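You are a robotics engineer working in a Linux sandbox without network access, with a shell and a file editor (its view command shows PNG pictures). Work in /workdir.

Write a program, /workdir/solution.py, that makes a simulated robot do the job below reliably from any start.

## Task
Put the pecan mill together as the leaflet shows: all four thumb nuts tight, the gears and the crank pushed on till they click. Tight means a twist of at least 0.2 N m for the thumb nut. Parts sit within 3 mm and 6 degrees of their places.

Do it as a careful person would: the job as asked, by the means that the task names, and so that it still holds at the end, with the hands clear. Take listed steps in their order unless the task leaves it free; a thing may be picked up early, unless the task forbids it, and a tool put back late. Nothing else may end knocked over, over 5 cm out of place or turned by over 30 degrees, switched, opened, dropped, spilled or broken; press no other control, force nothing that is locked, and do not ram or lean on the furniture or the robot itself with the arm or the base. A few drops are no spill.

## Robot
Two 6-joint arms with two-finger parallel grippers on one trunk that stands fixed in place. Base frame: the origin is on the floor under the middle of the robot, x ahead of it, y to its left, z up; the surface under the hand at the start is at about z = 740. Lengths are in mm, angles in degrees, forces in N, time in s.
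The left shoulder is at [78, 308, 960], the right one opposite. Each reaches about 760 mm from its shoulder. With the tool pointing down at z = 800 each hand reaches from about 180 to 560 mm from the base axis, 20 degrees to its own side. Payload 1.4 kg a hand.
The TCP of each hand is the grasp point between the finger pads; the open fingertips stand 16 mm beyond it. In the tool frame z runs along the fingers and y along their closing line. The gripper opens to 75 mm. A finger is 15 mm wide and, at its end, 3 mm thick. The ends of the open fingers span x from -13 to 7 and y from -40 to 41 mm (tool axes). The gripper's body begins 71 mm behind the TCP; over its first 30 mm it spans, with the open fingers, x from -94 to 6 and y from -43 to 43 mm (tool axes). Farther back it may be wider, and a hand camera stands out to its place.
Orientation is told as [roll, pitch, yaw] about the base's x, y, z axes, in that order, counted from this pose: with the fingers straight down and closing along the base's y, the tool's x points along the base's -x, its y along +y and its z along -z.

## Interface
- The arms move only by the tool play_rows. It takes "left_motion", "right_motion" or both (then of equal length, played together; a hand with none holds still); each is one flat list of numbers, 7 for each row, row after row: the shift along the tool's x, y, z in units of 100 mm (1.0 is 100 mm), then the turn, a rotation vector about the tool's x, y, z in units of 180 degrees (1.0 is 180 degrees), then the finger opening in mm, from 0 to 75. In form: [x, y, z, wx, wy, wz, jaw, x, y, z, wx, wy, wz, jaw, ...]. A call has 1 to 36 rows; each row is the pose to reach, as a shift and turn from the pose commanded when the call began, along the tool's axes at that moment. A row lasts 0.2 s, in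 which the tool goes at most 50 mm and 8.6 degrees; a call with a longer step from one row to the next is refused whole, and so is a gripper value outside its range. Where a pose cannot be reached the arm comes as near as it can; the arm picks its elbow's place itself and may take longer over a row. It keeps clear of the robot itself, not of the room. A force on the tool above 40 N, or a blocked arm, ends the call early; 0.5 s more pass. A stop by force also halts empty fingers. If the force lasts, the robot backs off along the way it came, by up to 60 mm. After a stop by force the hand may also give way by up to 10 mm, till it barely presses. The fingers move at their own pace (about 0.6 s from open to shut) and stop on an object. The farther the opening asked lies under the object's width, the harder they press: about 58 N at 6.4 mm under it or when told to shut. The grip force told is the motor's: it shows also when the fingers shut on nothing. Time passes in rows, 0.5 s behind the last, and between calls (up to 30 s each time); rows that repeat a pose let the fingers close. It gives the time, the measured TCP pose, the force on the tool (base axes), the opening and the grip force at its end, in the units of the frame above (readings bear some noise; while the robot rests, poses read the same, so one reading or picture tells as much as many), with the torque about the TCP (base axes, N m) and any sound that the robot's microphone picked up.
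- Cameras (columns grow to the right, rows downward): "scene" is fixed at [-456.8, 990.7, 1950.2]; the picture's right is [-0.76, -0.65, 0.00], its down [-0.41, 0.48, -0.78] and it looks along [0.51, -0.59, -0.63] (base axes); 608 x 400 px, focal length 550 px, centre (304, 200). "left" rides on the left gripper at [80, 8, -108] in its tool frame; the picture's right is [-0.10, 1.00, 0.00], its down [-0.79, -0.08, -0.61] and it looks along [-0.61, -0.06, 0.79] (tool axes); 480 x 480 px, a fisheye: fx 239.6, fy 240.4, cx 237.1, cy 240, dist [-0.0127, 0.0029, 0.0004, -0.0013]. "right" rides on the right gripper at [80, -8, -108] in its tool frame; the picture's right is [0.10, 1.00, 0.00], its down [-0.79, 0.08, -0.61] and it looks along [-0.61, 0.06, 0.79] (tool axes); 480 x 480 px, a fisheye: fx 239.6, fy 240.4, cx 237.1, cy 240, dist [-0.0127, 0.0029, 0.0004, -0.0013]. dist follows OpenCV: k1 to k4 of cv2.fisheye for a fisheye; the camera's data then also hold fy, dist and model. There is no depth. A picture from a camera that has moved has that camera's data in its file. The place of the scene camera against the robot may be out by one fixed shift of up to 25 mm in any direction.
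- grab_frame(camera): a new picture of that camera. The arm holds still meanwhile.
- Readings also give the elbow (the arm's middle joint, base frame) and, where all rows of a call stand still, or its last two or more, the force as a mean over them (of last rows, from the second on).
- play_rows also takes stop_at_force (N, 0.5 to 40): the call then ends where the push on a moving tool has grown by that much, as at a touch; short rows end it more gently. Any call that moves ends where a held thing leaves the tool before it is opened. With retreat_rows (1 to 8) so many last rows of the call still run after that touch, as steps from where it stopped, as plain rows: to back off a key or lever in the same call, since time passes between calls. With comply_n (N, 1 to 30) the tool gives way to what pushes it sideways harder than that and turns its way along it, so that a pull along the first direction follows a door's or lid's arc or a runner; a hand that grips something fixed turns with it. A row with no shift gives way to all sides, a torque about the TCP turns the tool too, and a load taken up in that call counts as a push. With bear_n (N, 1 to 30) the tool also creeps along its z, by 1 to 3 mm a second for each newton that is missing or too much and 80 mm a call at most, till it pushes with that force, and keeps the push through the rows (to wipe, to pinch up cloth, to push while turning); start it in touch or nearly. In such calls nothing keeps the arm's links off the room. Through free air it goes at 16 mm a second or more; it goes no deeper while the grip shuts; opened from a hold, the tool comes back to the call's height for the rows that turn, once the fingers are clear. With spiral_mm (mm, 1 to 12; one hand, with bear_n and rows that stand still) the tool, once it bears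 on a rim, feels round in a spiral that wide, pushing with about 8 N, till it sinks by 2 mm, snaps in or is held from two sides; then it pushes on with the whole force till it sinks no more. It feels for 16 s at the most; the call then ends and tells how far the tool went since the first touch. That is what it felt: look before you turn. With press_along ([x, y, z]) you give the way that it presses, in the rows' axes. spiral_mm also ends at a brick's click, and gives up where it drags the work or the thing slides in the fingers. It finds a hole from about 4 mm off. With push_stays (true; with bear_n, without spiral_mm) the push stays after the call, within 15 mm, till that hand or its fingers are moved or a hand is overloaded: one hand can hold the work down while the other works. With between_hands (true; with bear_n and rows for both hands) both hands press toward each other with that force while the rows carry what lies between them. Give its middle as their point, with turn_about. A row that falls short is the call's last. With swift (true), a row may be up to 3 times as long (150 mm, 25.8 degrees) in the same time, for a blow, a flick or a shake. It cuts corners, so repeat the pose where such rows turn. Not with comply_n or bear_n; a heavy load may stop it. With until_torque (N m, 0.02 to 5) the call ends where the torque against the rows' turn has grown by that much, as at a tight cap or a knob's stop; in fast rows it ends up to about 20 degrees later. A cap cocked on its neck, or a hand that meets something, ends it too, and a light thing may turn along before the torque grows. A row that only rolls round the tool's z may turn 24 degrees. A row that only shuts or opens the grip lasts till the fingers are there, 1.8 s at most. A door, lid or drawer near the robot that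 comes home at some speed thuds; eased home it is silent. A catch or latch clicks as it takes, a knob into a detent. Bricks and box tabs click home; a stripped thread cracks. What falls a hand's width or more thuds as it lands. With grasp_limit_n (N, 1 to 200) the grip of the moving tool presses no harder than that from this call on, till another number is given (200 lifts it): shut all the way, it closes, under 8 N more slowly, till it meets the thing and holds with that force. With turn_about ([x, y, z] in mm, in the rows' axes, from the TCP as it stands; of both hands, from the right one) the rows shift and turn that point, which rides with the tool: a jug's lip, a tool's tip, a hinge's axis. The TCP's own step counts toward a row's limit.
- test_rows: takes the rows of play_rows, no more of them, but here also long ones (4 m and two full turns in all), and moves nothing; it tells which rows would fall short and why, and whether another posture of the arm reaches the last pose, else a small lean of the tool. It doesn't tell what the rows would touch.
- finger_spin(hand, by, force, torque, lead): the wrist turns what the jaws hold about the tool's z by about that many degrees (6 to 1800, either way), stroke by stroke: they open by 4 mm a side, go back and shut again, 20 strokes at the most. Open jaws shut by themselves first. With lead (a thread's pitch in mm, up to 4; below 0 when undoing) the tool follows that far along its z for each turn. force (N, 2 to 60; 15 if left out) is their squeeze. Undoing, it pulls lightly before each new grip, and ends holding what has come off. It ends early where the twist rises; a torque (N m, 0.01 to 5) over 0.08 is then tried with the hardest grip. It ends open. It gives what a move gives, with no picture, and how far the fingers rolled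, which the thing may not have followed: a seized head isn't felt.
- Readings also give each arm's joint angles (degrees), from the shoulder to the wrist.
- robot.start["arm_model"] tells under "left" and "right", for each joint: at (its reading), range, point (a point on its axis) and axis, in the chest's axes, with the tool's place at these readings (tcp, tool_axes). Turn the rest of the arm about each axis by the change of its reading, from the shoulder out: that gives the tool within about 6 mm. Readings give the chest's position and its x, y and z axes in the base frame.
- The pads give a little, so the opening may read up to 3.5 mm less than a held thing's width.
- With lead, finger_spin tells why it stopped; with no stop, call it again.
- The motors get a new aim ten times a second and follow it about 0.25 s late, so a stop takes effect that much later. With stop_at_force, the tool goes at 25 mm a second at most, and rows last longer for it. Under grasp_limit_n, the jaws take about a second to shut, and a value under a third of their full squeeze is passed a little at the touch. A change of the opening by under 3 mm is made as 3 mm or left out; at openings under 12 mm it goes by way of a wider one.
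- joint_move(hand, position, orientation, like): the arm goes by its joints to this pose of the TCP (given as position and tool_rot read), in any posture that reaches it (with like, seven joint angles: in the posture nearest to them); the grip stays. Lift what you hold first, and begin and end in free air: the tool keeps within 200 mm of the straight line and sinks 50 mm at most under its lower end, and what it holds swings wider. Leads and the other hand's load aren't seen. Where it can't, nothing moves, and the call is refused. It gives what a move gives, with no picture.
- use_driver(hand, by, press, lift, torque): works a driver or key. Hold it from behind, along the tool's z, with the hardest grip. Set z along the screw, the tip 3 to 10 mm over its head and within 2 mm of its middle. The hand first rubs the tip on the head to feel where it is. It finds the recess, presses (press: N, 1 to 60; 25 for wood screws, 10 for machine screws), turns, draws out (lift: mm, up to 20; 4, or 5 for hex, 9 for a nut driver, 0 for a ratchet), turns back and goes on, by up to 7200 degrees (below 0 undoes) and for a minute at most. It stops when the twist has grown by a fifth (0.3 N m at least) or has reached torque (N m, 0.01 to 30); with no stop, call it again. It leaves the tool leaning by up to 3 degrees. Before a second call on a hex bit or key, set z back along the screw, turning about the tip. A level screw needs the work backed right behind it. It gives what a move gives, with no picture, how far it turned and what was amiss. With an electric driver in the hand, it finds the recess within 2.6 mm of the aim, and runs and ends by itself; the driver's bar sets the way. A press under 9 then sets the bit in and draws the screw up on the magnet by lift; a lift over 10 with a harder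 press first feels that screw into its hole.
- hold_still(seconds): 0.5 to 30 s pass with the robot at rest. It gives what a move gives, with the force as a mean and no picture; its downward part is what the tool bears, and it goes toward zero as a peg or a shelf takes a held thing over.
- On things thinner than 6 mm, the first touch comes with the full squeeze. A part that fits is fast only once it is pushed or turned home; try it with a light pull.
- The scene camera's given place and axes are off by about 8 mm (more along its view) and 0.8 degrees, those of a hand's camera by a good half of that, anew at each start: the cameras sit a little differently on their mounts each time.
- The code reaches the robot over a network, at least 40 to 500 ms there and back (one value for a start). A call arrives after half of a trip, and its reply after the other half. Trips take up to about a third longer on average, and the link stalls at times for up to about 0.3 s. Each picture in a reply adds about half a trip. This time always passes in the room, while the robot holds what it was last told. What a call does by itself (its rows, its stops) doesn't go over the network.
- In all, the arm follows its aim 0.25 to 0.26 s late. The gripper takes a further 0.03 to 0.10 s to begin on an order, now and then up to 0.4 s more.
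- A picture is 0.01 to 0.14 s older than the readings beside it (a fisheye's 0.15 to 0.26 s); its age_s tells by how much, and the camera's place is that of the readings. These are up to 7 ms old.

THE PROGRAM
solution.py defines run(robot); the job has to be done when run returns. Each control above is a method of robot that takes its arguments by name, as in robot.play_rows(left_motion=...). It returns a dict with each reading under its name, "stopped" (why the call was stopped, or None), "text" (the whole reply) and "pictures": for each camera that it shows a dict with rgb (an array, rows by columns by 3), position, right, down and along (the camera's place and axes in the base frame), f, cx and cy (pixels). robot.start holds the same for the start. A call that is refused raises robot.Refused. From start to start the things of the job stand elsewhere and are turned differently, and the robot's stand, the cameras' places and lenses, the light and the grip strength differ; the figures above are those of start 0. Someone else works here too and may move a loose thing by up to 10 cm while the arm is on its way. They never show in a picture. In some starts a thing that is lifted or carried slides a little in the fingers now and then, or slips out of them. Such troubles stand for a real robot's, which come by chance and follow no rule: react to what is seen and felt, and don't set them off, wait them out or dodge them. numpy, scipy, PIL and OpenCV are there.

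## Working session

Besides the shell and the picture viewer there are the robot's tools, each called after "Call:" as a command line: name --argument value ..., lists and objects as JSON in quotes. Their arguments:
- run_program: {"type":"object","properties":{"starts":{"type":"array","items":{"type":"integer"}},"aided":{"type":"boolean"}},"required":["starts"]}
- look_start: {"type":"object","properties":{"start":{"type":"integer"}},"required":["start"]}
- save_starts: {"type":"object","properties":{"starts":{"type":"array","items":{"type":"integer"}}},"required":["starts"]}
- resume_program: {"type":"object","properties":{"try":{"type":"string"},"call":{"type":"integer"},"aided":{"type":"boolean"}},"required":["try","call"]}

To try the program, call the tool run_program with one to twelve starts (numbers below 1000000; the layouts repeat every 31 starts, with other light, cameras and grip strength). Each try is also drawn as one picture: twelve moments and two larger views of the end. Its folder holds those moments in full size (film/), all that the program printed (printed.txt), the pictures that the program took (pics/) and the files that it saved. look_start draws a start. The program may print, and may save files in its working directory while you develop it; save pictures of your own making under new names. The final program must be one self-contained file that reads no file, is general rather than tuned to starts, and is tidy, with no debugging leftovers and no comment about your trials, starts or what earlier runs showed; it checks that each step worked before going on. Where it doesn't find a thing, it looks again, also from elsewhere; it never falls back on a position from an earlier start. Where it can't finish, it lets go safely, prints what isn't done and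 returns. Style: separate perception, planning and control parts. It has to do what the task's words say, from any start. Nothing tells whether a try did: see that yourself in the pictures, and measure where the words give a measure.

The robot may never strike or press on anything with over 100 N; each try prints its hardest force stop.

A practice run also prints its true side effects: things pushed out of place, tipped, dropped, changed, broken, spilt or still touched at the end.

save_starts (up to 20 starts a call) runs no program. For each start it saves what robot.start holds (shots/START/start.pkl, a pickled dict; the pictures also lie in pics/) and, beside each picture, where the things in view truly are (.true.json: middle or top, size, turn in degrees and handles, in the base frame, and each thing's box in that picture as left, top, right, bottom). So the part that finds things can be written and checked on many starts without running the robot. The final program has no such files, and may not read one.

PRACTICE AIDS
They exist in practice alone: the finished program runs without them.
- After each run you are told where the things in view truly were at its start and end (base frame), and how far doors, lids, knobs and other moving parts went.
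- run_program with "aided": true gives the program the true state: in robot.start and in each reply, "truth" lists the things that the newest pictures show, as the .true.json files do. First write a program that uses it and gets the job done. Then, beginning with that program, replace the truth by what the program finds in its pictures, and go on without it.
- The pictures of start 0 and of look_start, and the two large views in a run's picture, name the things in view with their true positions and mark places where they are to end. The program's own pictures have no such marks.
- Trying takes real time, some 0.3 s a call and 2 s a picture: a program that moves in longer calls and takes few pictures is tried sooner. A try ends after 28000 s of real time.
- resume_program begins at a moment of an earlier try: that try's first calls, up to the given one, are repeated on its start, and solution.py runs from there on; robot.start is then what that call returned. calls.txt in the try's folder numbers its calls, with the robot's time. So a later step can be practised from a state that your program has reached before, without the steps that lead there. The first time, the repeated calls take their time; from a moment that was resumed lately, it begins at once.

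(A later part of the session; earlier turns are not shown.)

View /workdir/v/a.jpg

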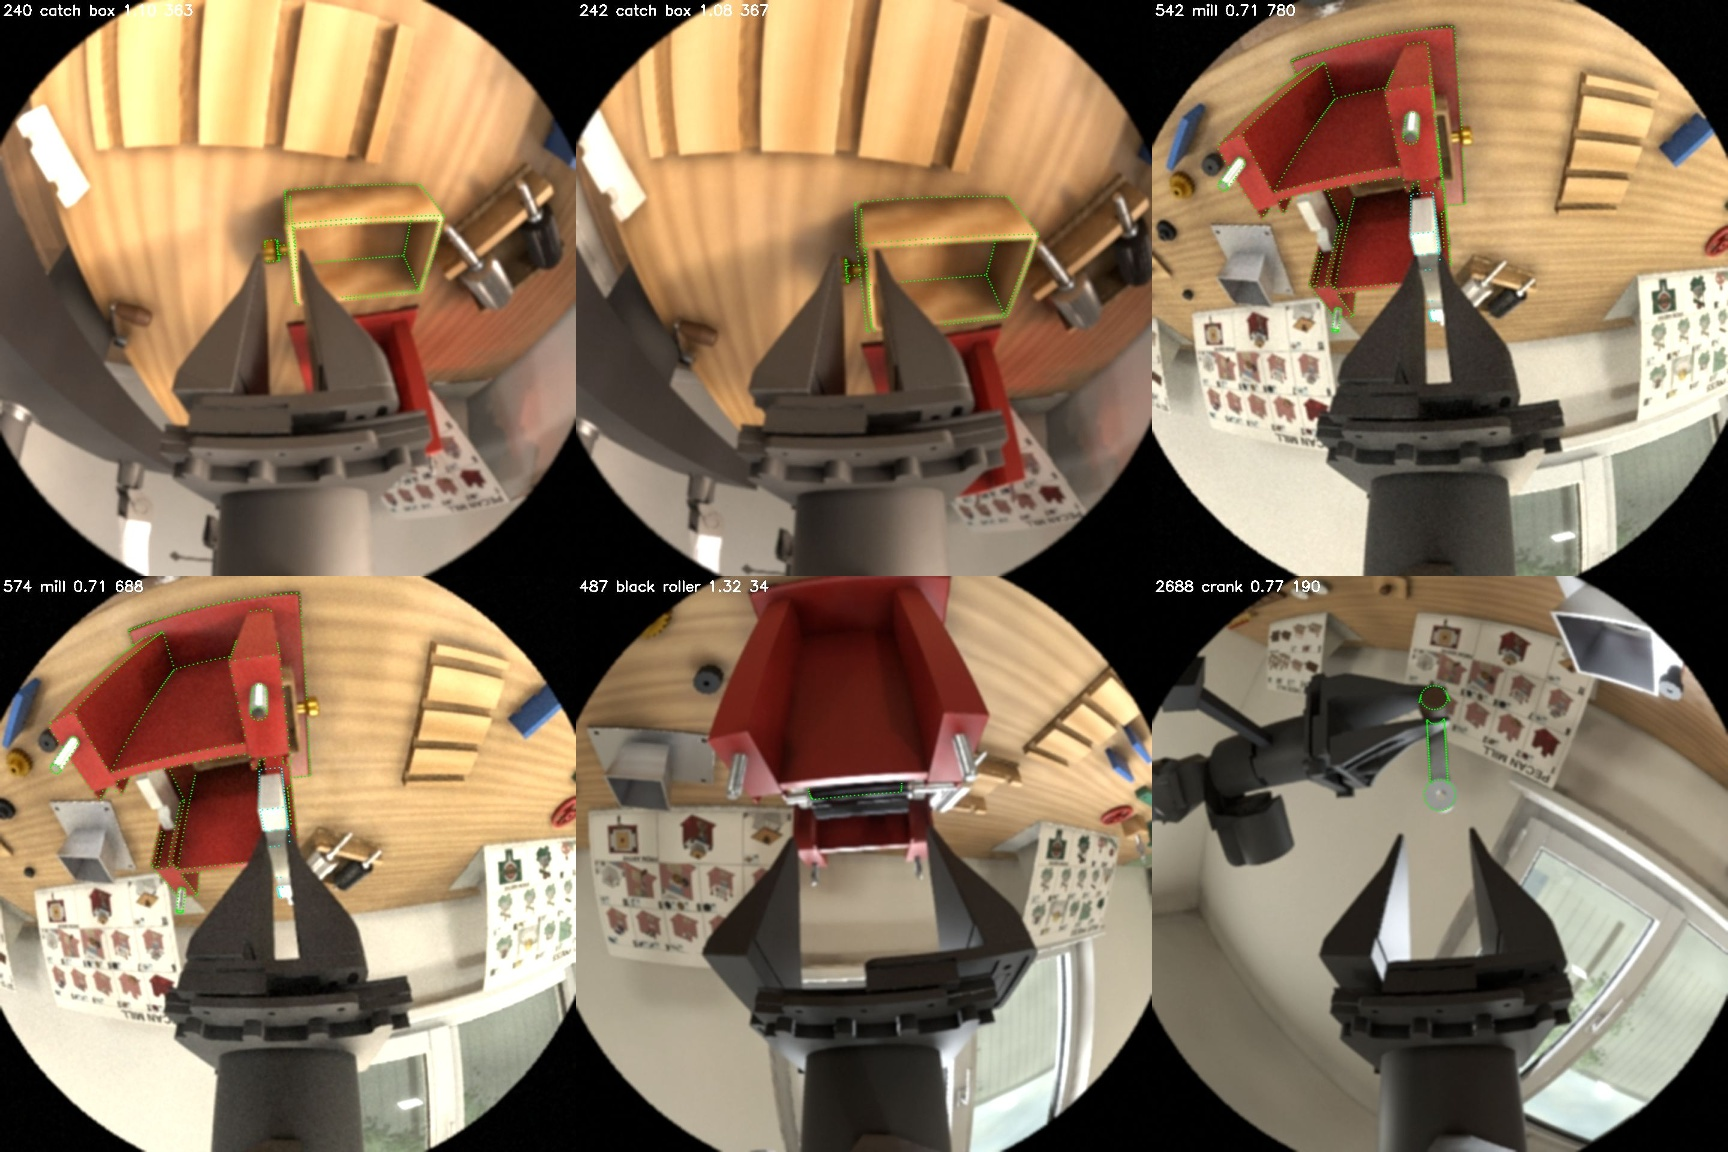

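```bash
cd /workdir; wc -l src/*; cat src/00_head* src/10_geometry* src/20_shapes*
```

```text
    12 src/00_head.py
    88 src/10_geometry.py
   117 src/20_shapes.py
   107 src/25_parts.py
   226 src/30_vision.py
   193 src/40_arms.py
    71 src/42_bench.py
   206 src/43_finder.py
    83 src/44_sights.py
   146 src/45_kit.py
    81 src/48_bench.py
   123 src/50_planning.py
   246 src/52_transfer.py
   133 src/54_millplan.py
   189 src/60_control.py
   158 src/62_shop.py
   154 src/64_handling.py
   304 src/66_fitting.py
    74 src/70_job.py
  2711 total
"""Puts the pecan mill together as its leaflet shows."""

from collections import namedtuple
from contextlib import suppress
from functools import cached_property, lru_cache

import cv2
import numpy as np
from scipy.ndimage import distance_transform_edt
from scipy.spatial import ConvexHull
from scipy.spatial.distance import cdist
from scipy.spatial.transform import Rotation
# ---------------------------------------------------------------- geometry

X, Y, Z = np.eye(3)


def unit(v):
    v = np.asarray(v, float)
    return v / (np.linalg.norm(v, axis=-1, keepdims=True) + 1e-12)


def turn(axis, degrees):
    """Rotation matrix about an axis."""
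    return Rotation.from_rotvec(unit(axis) * np.radians(degrees)).as_matrix()


def pose(position=(0, 0, 0), rotation=None):
    t = np.eye(4)
    t[:3, 3] = position
    if rotation is not None:
        t[:3, :3] = rotation
    return t


def shift(x=0.0, y=0.0, z=0.0):
    return pose((x, y, z))


def spin(axis, degrees):
    return pose(rotation=turn(axis, degrees))


def inv(t):
    return np.linalg.inv(t)


def apply(t, points):
    return np.asarray(points, float) @ t[:3, :3].T + t[:3, 3]


def step_pose(step):
    """Pose from six numbers: a shift in mm and a rotation vector in degrees."""
    return pose(step[:3], Rotation.from_rotvec(np.radians(step[3:])).as_matrix())


def pose_step(t):
    twisted = (t[..., [2, 0, 1], [1, 2, 0]] - t[..., [1, 2, 0], [2, 0, 1]]) / 2
    angle = np.arctan2(np.linalg.norm(twisted, axis=-1), (np.einsum("...ii", t) - 2) / 2)
    return np.concatenate([t[..., :3, 3], np.degrees(angle)[..., None] * unit(twisted + 1e-9)], axis=-1)


def gap(a, b):
    """Distance and angle between two poses."""
    step = pose_step(inv(a) @ b)
    return np.linalg.norm(step[..., :3], axis=-1), np.linalg.norm(step[..., 3:], axis=-1)


def blend(a, b, share):
    return a @ step_pose(pose_step(inv(a) @ b) * share)


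def skew(v):
    return np.array([[0, -v[2], v[1]], [v[2], 0, -v[0]], [-v[1], v[0], 0]])


def adjoint(t):
    """Carries a small step from the axes of pose t into the axes that t is given in."""
    r = t[:3, :3]
    return np.block([[r, np.radians(1) * skew(t[:3, 3]) @ r], [np.zeros((3, 3)), r]])


def spread(*sigmas):
    return np.diag(np.square(np.array(sigmas, float)))


def flat_pose(x, y, yaw, z=0.0):
    return pose((x, y, z), turn(Z, yaw))


def yaw_of(t):
    return np.degrees(np.arctan2(t[1, 0] - t[0, 1], t[0, 0] + t[1, 1]))


def heading(v):
    return np.degrees(np.arctan2(v[1], v[0]))


def wrap(degrees, period=360.0):
    return (degrees + period / 2) % period - period / 2
# ---------------------------------------------------------------- shapes

class Piece:
    """A convex solid (its face planes), with its sharp edges and its round limbs."""

    def __init__(self, corners=None, edges=(), limbs=(), paint=None):
        self.paint = paint
        self.corners = np.zeros((0, 3)) if corners is None else np.array(corners, float)
        self.edges = np.array(edges, float).reshape(-1, 2, 3)
        self.limbs = np.array(limbs, float).reshape(-1, 8)

    def planes(self):
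        faces = ConvexHull(self.corners).equations
        return faces[np.unique(faces.round(4) + 0.0, axis=0, return_index=True)[1]]

    def moved(self, t):
        limbs = np.c_[apply(t, self.limbs[:, :3]), self.limbs[:, 3:6] @ t[:3, :3].T, self.limbs[:, 6:]]
        return Piece(apply(t, self.corners), apply(t, self.edges), limbs, self.paint)


def painted(paint, *pieces):
    return [Piece(piece.corners, piece.edges, piece.limbs, paint) for piece in pieces]


def loop(points):
    return list(zip(points, np.roll(points, -1, axis=0)))


def prism(foot, top):
    return Piece(list(foot) + list(top), loop(foot) + loop(top) + list(zip(foot, top)))


def box(xs, ys, zs):
    plan = [(xs[0], ys[0]), (xs[1], ys[0]), (xs[1], ys[1]), (xs[0], ys[1])]
    return prism(*[[(x, y, z) for x, y in plan] for z in zs])


def circle(radius, z, count=24, centre=(0, 0), arc=(0, 360)):
    angles = np.radians(np.linspace(*arc, count + 1))
    return np.c_[centre[0] + radius * np.cos(angles), centre[1] + radius * np.sin(angles), np.full(count + 1, z)]


def line(points):
    """An edge that belongs to no solid of its own, such as the rim of a hole."""
    return Piece(edges=list(zip(points[:-1], points[1:])))


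def barrel(radius, zs, centre=(0, 0), top_radius=None, rims=(True, True)):
    """A cylinder or a cone's stump along z."""
    radii = (radius, radius if top_radius is None else top_radius)
    count = int(np.clip(3 * max(radii), 12, 48))
    edges = [e for r, z, rim in zip(radii, zs, rims) if rim for e in line(circle(r, z, count, centre)).edges]
    rungs = max(1, round(abs(zs[1] - zs[0]) / 3))
    slope = (radii[1] - radii[0]) / (zs[1] - zs[0])
    limbs = [(*centre, zs[0] + (zs[1] - zs[0]) * s, 0, 0, 1, radii[0] + (radii[1] - radii[0]) * s, slope)
             for s in (np.arange(rungs) + 0.5) / rungs]
    return Piece(np.vstack([circle(r, z, 12, centre)[:-1] for r, z in zip(radii, zs)]), edges, limbs)


class Shape:
    """A rigid thing made of pieces: it tells what it hides and where its edges run."""

    def __init__(self, pieces, pitch=3.0):
        self.pieces = pieces
        solids = [p.planes() for p in pieces if len(p.corners)]
        self.planes = np.vstack(solids)
        self.first = np.cumsum([0] + [len(s) for s in solids[:-1]])
        self.corners = np.vstack([p.corners for p in pieces])
        self.centre = (self.corners.min(0) + self.corners.max(0)) / 2
        self.radius = np.linalg.norm(self.corners - self.centre, axis=1).max()
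        self.limbs = np.vstack([p.limbs for p in pieces])
        self.edges = np.vstack([p.edges for p in pieces])
        spans = self.edges[:, 1] - self.edges[:, 0]
        counts = np.maximum(1, np.round(np.linalg.norm(spans, axis=1) / pitch)).astype(int)
        index = np.repeat(np.arange(len(counts)), counts)
        share = (np.arange(len(index)) - (np.cumsum(counts) - counts)[index] + 0.5) / counts[index]
        points, tangents = self.edges[index, 0] + spans[index] * share[:, None], unit(spans[index])
        marks = np.concatenate([np.full(len(p.edges), not len(p.corners)) for p in pieces])[index]
        keep = marks | self._creased(points, tangents) if len(points) else marks
        self.points, self.tangents, self.index, self.share = points[keep], tangents[keep], index[keep], share[keep]

    def _creased(self, points, tangents):
        """False where an edge is buried in another piece or lies flush with it."""
        u = unit(np.cross(tangents, (0.31, 0.57, 0.76)))
        v = np.cross(tangents, u)
        angles = np.linspace(0, 2 * np.pi, 24, endpoint=False)
        filled = np.mean([self.depth(points + 0.3 * (np.cos(a) * u + np.sin(a) * v)) < 1e-6 for a in angles], axis=0)
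        return (abs(filled - 0.5) > 0.05) & (filled < 0.93)

    def depth(self, points):
        """About the distance of points from the shape; below zero inside."""
        heights = points @ self.planes[:, :3].T + self.planes[:, 3]
        return np.maximum.reduceat(heights, self.first, axis=1).min(axis=1)

    def hides(self, points, eye, margin=-0.15):
        """Which points lie behind the shape, grown by the margin, as seen from the eye."""
        there = points @ self.planes[:, :3].T + self.planes[:, 3] - margin
        here = self.planes[:, :3] @ eye + self.planes[:, 3] - margin
        rate = there - here
        cut = -here / np.where(abs(rate) < 1e-9, 1e-9, rate)
        enter = np.maximum.reduceat(np.where(rate < 0, cut, 0.0), self.first, axis=1)
        leave = np.minimum.reduceat(np.where(rate >= 0, cut, 1.0), self.first, axis=1)
        return (np.maximum(enter, 0) < np.minimum(leave, 1)).any(axis=1)

    def outline(self, eye):
        """Points and tangents of all edges and limbs, for an eye given in the shape's axes."""
        centre, axis, radius, slope = np.split(self.limbs, [3, 6, 7], axis=1)
        along = np.sum((eye - centre) * axis, axis=1, keepdims=True)
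        across = eye - centre - along * axis
        cosine = (radius + slope * along) / (np.linalg.norm(across, axis=1, keepdims=True) + 1e-9)
        seen = abs(cosine[:, 0]) < 0.95
        points, tangents = [self.points], [self.tangents]
        for side in (1, -1):
            out = cosine * unit(across) + side * np.sqrt(np.maximum(0, 1 - cosine ** 2)) * np.cross(axis, unit(across))
            points.append((centre + radius * out)[seen])
            tangents.append(unit(axis + slope * out)[seen])
        return np.vstack(points), np.vstack(tangents)
```

```bash
cd /workdir; cat src/25_parts* src/30_vision*
```

```text
# ---------------------------------------------------------------- the kit and the hand
# The mill's axes: origin on the bench under the rollers' gap, x along the mill, -y to its front, z up.

TABLE = 740.0
FLOOR, SILL, TOP, STUD_TOP = 5.5, 89.3, 149.4, 169.2
SLOT_Y, AXLE_X, AXLE_Z, PLATE = 44.0, 20.0, 114.2, 4.0
STUDS = [(x, y) for y in (44.0, -44.0) for x in (-74.0, 74.0)]
LEVEL = spin(X, 90)  # lays a z axis level, pointing to the front
SIGNS = (1, -1)


def frame_pieces():
    pieces = [box((-100, 100), (-76, 64), (2, FLOOR)), box((-40, 40), (-53, -35), (54.5, SILL)),
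              box((-40, 40), (35, 53), (FLOOR, SILL))]
    for i in SIGNS:
        pieces.append(box((i * 44, i * 50), (-35, 35), (FLOOR, TOP)))
        for j in SIGNS:
            pieces += [box((i * 40, i * 88), (j * 35, j * 53), (FLOOR, TOP)),
                       box((i * 34.7, i * 40), (j * 49.5, j * 53), (SILL, TOP)),
                       box((i * 34.7, i * 40), (j * 35, j * 38.5), (SILL, TOP))]
    return pieces + [barrel(2.7, (TOP, STUD_TOP), stud) for stud in STUDS]


def bearing_pieces(paint, height, notched_on_top):
    notched, plain, sense = (height, 0, -1) if notched_on_top else (0, height, 1)
    arcs = [circle(5.6, 0, 6, (x, notched), (0, 180 * sense))[:, :2] for x in (AXLE_X, -AXLE_X)]
    face = np.vstack([(-39, plain), (39, plain), (39, notched), *arcs, (-39, notched), (-39, plain)])
    edges = [line(np.insert(face, 1, y, axis=1)) for y in (-5, 5)]
    edges += [line([(x, -5, z), (x, 5, z)]) for x, z in face[:-1] if abs(z - notched) < 0.1 or z == plain]
    return [Piece(box((-39, 39), (-5, 5), (0, height)).corners, paint=paint)] + edges


def box_pieces():
    walls = [box((-35.5, 35.5), ys, (2, 42)) for ys in ((-41, -37.8), (54.8, 58))]
    walls += [box((i * 32.3, i * 35.5), (-37.8, 54.8), (2, 42)) for i in SIGNS]
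    knob = [barrel(3.2, (41, 50), (0, 21)).moved(LEVEL), barrel(7.5, (50, 58.3), (0, 21)).moved(LEVEL)]
    return painted("wooden", box((-35.5, 35.5), (-41, 58), (0, 2)), *walls) + painted("brass", *knob)


def roller_pieces(paint, crank_end):
    shaft = [barrel(4.8, (-53, -32.4), rims=(True, False)), barrel(4.8, (32.4, 55), rims=(False, False)),
             barrel(3.9, (55, 73), rims=(False, not crank_end))] + [barrel(2.9, (73, 90), rims=(False, True))] * crank_end
    return [piece.moved(LEVEL) for piece in painted(paint, barrel(18, (-32.4, 32.4))) + painted("grey", *shaft)]


def cradle_pieces():
    """What the rollers lie on, in the axes of either roller."""
    return [box((-20, 20), (i * 38, i * 49), (-29, -3)) for i in SIGNS]


def sheet(xs, ys, zs):
    """A thin slab, of which only the upper edges show."""
    slab = box(xs, ys, zs)
    return Piece(slab.corners, slab.edges[4:8])


def hopper_pieces():
    def strip(half, z):
        return np.array([(-half, -half, z), (half, -half, z), (half - 3.2, 3.2 - half, z), (3.2 - half, 3.2 - half, z)])

    walls = [prism(strip(29, PLATE), strip(39.1, 59.5)).moved(spin(Z, 90 * k)) for k in range(4)]
    holes = [line(circle(3.6, PLATE, 12, stud)) for stud in STUDS] + [line(circle(19.7, PLATE))]
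    return painted("grey", sheet((-88, 88), (-53, 53), (0, PLATE)), *walls) + holes


def guard_pieces():
    bars = [sheet((-25, 25), (y - 2, y + 2), (0, 4)).moved(spin(Z, a)) for y in (-23, 0, 23) for a in (0, 90)]
    return painted("white", barrel(6.8, (27.5, 44.5)), barrel(2.9, (4, 27.5)), *bars)


def lid_pieces():
    return painted("brown", barrel(12, (25, 36)), barrel(6.4, (13, 25))) + [box((-41, 41), (-41, 41), (8.5, 13))]


def gear_pieces(paint):
    return painted(paint, barrel(18.5, (0, 9)), barrel(9.9, (9, 20))) + [line(circle(3.9, 20, 12)), line(circle(21, 9, 40))]


def nut_pieces():
    return painted("black", barrel(12.8, (5, 17))) + [line(circle(2.8, 17, 12))]


def crank_pieces():
    handle = barrel(6.5, (4.5, 29), (0, -59), 10.2, (True, False)), barrel(10.2, (29, 46), (0, -59), 7.8, (False, True))
    return painted("brown", *handle) + painted("grey", barrel(10.6, (0, 16)), box((-6.3, 6.3), (-64, 0), (0.5, 4.5)))


# A finger's sections, in tool axes: z, its sloping back's x, its straight front's x, its thickness.
FINGER = [(15.5, -6, 5, 2.6), (8, -12.5, 6.5, 2.8), (0, -19.3, 7, 3.9), (-10, -25.7, 7, 5.4), (-20, -32.1, 7, 8.6),
          (-30, -40.6, 7, 13), (-40, -49.3, 7, 17.2), (-50, -61.1, 7, 21.3), (-60, -80, 7, 23.7)]


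@lru_cache(maxsize=64)
def hand_shape(jaw):
    """The fingers at an opening and the gripper's body, as the hand's own camera sees them."""
    pieces = [Piece(box((-94, 7), (-50, 50), (-101, -62)).corners)]
    for side in SIGNS:
        rings = [np.array([(front, side * (jaw / 2 + relief), z), (front, side * (jaw / 2 + thick), z),
                           (back, side * (jaw / 2 + relief + 2), z), (back, side * (jaw / 2 + relief), z)])
                 for z, back, front, thick in FINGER for relief in [max(0, -20 - z) / 20]]
        pieces += [Piece(np.vstack(pair)) for pair in zip(rings, rings[1:])]
        pieces += [line([r[1] for r in rings[:-1]]), line([r[3] for r in rings[:-2]]), line(rings[0][:2])]
    return Shape(pieces, 1.5)


FRAME, CRADLE = Shape(frame_pieces(), 4.0), Shape(cradle_pieces())
CHEST = Shape([Piece(box((60, 155), (y, y + 110), (825, 895)).corners) for y in range(-440, 440, 110)])
# ---------------------------------------------------------------- perception: pictures and edge fitting

def camera_pose(picture):
    axes = np.column_stack([picture[k] for k in ("right", "down", "along")])
    return pose(picture["position"], Rotation.from_matrix(axes).as_matrix())


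def pixel_grid(columns, rows):
    return np.dstack(np.meshgrid(np.arange(columns), np.arange(rows)))


class View:
    """One picture of a hand's fisheye. Points are given in the camera's axes: right, down, along."""

    def __init__(self, picture, arm, width):
        self.rgb = cv2.GaussianBlur(np.asarray(picture["rgb"], np.uint8), (0, 0), 0.7)
        self.focal = np.array([picture["f"], picture["fy"]])
        self.centre = np.array([picture["cx"], picture["cy"]])
        self.dist = picture["dist"]
        self.size = np.array(self.rgb.shape[1::-1])
        self.arm, self.joints = arm, solve(arm.side, camera_pose(picture) @ inv(arm.told_mount))
        self.fingers = hand_shape(round(width))

    @property
    def camera(self):
        return self.arm.tool(self.joints) @ self.arm.mount

    @property
    def hand(self):
        """The hand as a screen: a shape, its place in the camera's axes, and a margin."""
        return self.fingers, inv(self.arm.mount), 1.5

    @cached_property
    def open_sight(self):
        """The pixels that lie within the lens's circle and are not taken by the hand."""
        mask = cv2.dilate(silhouette(self, *self.hand[:2]), np.ones((7, 7))) == 0
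        pixels = pixel_grid(*self.size)
        return mask & self.covers(pixels) & (self.rays(pixels) @ self.arm.mount[2, :3] > 0.2)

    def on_plane(self, pixels, z=TABLE):
        """Where the rays of pixels meet a level plane; far away for rays that do not."""
        camera = self.camera
        rays = self.rays(pixels) @ camera[:3, :3].T
        return camera[:3, 3] + rays * ((z - camera[2, 3]) / np.minimum(rays[..., 2:], -0.02))

    @cached_property
    def _tint(self):
        red, green, blue = np.moveaxis(np.log(np.float32(self.rgb) + 8), 2, 0)
        tint = np.dstack([(red + green + blue) / 3, red - green, blue - green])
        coarse, spots = tint[::4, ::4], self.on_plane(pixel_grid(*self.size)[::4, ::4])
        bench = self.open_sight[::4, ::4] & (abs(spots[..., 0] - 550) < 400) & (abs(spots[..., 1]) < 900)
        like = bench & (abs(coarse[..., 1] - 0.27) < 0.22) & (coarse[..., 2] < -0.12)
        wood = np.median(coarse[like | (like.sum() < 50)], axis=0)
        for blur in (14, 7):
            weight = np.float32(bench * np.exp(-0.5 * np.sum(((coarse - wood) / (0.35, 0.05, 0.08)) ** 2, axis=2)))[..., None]
            wood = cv2.GaussianBlur(coarse * weight, (0, 0), blur) + 0.02 * wood
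            wood /= cv2.GaussianBlur(weight, (0, 0), blur)[..., None] + 0.02
        return np.int8(np.clip(60 * (tint - cv2.resize(wood, tuple(self.size))), -127, 127))

    def tint(self, window):
        """How much lighter, redder and bluer than the bench's wood around it each pixel is (logarithms)."""
        return self._tint[window] / np.float32(60)

    def _stretch(self, angle):
        return np.polyval(list(self.dist[::-1]) + [1], angle * angle)

    def project(self, points):
        off = np.hypot(points[..., 0], points[..., 1]) + 1e-9
        angle = np.minimum(np.arctan2(off, points[..., 2]), 1.5)
        return self.centre + self.focal * points[..., :2] * (angle * self._stretch(angle) / off)[..., None]

    def rays(self, pixels):
        flat = (np.asarray(pixels, float) - self.centre) / self.focal
        off = np.linalg.norm(flat, axis=-1, keepdims=True) + 1e-9
        angle = off
        for _ in range(4):
            angle = off / self._stretch(angle)
        return np.concatenate([flat / off * np.sin(angle), np.cos(angle)], axis=-1)

    def covers(self, pixels, border=4):
        inside = np.all((pixels > border) & (pixels < self.size - 1 - border), axis=-1)
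        return inside & (np.linalg.norm((pixels - self.centre) / self.focal, axis=-1) < 1.05)

    def sample(self, pixels, image=None):
        pixels = np.asarray(pixels, np.float32)
        grid = pixels.reshape(pixels.shape[0], -1, 2)
        image = self.rgb if image is None else image
        values = cv2.remap(image, grid[..., 0], grid[..., 1], cv2.INTER_LINEAR, borderMode=cv2.BORDER_REPLICATE)
        return np.float32(values).reshape(pixels.shape[:-1] + image.shape[2:])


def visible_edges(view, shape, place, screens=()):
    """The edge points of a shape at a place (camera axes) that neither it nor the screens hide."""
    eye = inv(place)[:3, 3]
    points, tangents = shape.outline(eye)
    keep = view.covers(view.project(apply(place, points)))
    keep &= abs(np.sum(unit(points - eye) * tangents, axis=1)) < 0.97
    keep[keep] = ~shape.hides(points[keep], eye)
    for screen, at, margin in screens:
        there = inv(at)
        keep[keep] = ~screen.hides(apply(there @ place, points[keep]), there[:3, 3], margin)
    return points[keep], tangents[keep]


def edge_geometry(view, place, points, tangents):
    """Pixels of edge points, the edges' normals there, and how a step of the shape moves them along these."""
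    seen = apply(place, points)
    pixels = view.project(seen)
    rates = np.stack([(view.project(seen + 0.01 * place[:3, k]) - pixels) / 0.01 for k in range(3)], axis=-1)
    along = unit(np.einsum("nij,nj->ni", rates, tangents))
    normals = np.c_[-along[:, 1], along[:, 0]]
    pull = np.einsum("ni,nij->nj", normals, rates)
    return pixels, normals, np.c_[pull, np.radians(1) * np.cross(points, pull)]


def edge_strength(view, pixels, normals, reach):
    """Colour contrast across each edge point at half-pixel offsets along its normal."""
    offsets = np.arange(-2 * reach - 2, 2 * reach + 3) / 2
    along = np.c_[normals[:, 1], -normals[:, 0]]
    lines = pixels[:, None] + normals[:, None] * offsets[None, :, None]
    colours = sum(view.sample(lines + k * along[:, None]) for k in (-1.5, 0, 1.5)) / 3
    change = np.linalg.norm(colours[:, 4:] - colours[:, :-4], axis=-1)
    level = np.linalg.norm(colours.mean(axis=1), axis=-1, keepdims=True)
    return offsets[2:-2], change / (0.5 * level + 40)


def find_edges(view, pixels, normals, reach):
    """For each edge point the offsets of the three strongest picture edges near it, and their weights."""
    offsets, strength = edge_strength(view, pixels, normals, reach)
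    before, middle, after = strength[:, :-2], strength[:, 1:-1], strength[:, 2:]
    peaks = np.where((middle > before) & (middle >= after), middle, 0.0)
    best = np.argsort(-peaks, axis=1)[:, :3]
    rows = np.arange(len(pixels))[:, None]
    fine = 0.25 * (before - after) / np.minimum(before - 2 * middle + after, -1e-6)
    weight = np.clip((peaks[rows, best] - 0.04) / 0.16, 0, None)
    return offsets[1:-1][best] + np.clip(fine[rows, best], -0.25, 0.25), np.minimum(weight, weight ** 0.3)


Fit = namedtuple("Fit", "place score count info")


def fit_shape(view, shape, guess, doubt, screens=(), reaches=(10, 6, 3, 2), start=None):
    """Moves a shape from a guessed place (camera axes; doubt: its covariance) onto the picture's edges."""
    place = guess if start is None else start
    prior = np.linalg.inv(doubt)
    for reach in reaches:
        points, tangents = visible_edges(view, shape, place, screens)
        if len(points) < 8:
            return Fit(guess, 0.0, 0, np.zeros((6, 6)))
        pixels, normals, rates = edge_geometry(view, place, points, tangents)
        offsets, weights = find_edges(view, pixels, normals, reach)
        drift, step = pose_step(inv(guess) @ place), np.zeros(6)
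        trust = min(1.0, 40 / len(points))
        for width in np.geomspace(0.6 * reach, max(0.5, 0.2 * reach), 6):
            misses = offsets - (rates @ step)[:, None]
            votes = weights * np.exp(-0.5 * (misses / width) ** 2)
            votes /= votes.sum(axis=1, keepdims=True) + 0.2
            scale = trust / (0.6 * width) ** 2
            info = scale * rates.T @ (rates * votes.sum(axis=1)[:, None])
            step += np.linalg.solve(info + prior, scale * rates.T @ (votes * misses).sum(axis=1) - prior @ (drift + step))
        place = place @ step_pose(step)
    misses = offsets - (rates @ step)[:, None]
    score = np.mean(np.max(np.minimum(weights, 1) * np.exp(-0.5 * (misses / 0.8) ** 2), axis=1))
    return Fit(place, score, len(points), info)


def silhouette(view, shape, place, pieces=None):
    """The part of the picture that a shape, or some pieces of it, cover."""
    mask = np.zeros(tuple(view.size[::-1]), np.uint8)
    for piece in shape.pieces if pieces is None else pieces:
        if len(piece.corners):
            points = apply(place, np.vstack([piece.corners, piece.edges.mean(axis=1)]))
            if points[:, 2].min() > 5:
                cv2.fillConvexPoly(mask, cv2.convexHull(np.round(8 * view.project(points)).astype(np.int32)), 1, shift=3)
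    return mask


def swing(view, place, shape, by):
    """The place that a shape has if the camera is turned till it shows so many pixels farther."""
    ray = unit(apply(place, shape.centre))
    aim = view.rays(view.project(ray) + by)
    return pose(rotation=Rotation.from_rotvec(np.cross(ray, aim)).as_matrix()) @ place


def slide_onto(view, shape, place, evidence, reach):
    """Slides a shape across the picture to where it covers the most evidence (1 for it, -1 against it)."""
    mask = silhouette(view, shape, place)
    x, y, w, h = cv2.boundingRect(mask)
    if not w:
        return place, 0.0
    window = cv2.getRectSubPix(evidence, (w + 2 * reach, h + 2 * reach), (x + (w - 1) / 2, y + (h - 1) / 2))
    _, best, _, at = cv2.minMaxLoc(cv2.matchTemplate(window, np.float32(mask[y:y + h, x:x + w]), cv2.TM_CCORR))
    return swing(view, place, shape, np.array(at) - reach), best


def contrast_maps(rgb):
    """For eight directions, how surely each pixel lies on an edge across that direction."""
    level = 0.5 * np.linalg.norm(rgb, axis=2) + 40
    across, down = [cv2.Sobel(rgb, -1, *axis, scale=0.25) for axis in ((1, 0), (0, 1))]
    xx, xy, yy = [np.sum(a * b, axis=2) / level ** 2 for a, b in ((across, across), (across, down), (down, down))]
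    along = [c * c * xx + 2 * c * s * xy + s * s * yy for c, s in circle(1, 0, 8, arc=(0, 180))[:-1, :2]]
    maps = np.sqrt(np.maximum(np.float32(along), 0))
    return [cv2.GaussianBlur(m, (0, 0), 1.0) for m in np.clip((maps - np.roll(maps, 4, axis=0) - 0.02) / 0.15, 0, 1)]


def likely_shifts(view, shape, place, screens, reach, count=3):
    """The places, slid across the picture by up to so many pixels, where a shape's edges meet the most contrast, and how much."""
    points, tangents = visible_edges(view, shape, place, screens)
    if len(points) < 8:
        return [(place, 0.0)]
    every = len(points) // 150 + 1
    pixels, normals, _ = edge_geometry(view, place, points[::every], tangents[::every])
    pixels = np.round(pixels).astype(int)
    low, span = pixels.min(axis=0), 2 * reach + 1
    maps = contrast_maps(view.sample(pixel_grid(*np.ptp(pixels, axis=0) + span) + low - reach))
    turns = np.round(np.arctan2(normals[:, 1], normals[:, 0]) / np.pi * len(maps)).astype(int) % len(maps)
    sums = sum(maps[k][y:y + span, x:x + span] for k, (x, y) in zip(turns, pixels - low))
    peaks = np.argwhere(sums >= cv2.dilate(sums, np.ones((5, 5))))
    return [(swing(view, place, shape, (x - reach, y - reach)), sums[y, x] / len(pixels))
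            for y, x in peaks[np.argsort(-sums[tuple(peaks.T)])[:count]]]


def search_shape(view, shape, guess, doubt, screens, reach):
    """Fits a shape that may show up to so many pixels away from where it is guessed."""
    starts = [place for place, _ in likely_shifts(view, shape, guess, screens, reach, 1 + reach // 8)]
    return max((fit_shape(view, shape, guess, doubt, screens, (4, 3, 2), start) for start in starts), key=lambda fit: fit.score)
```

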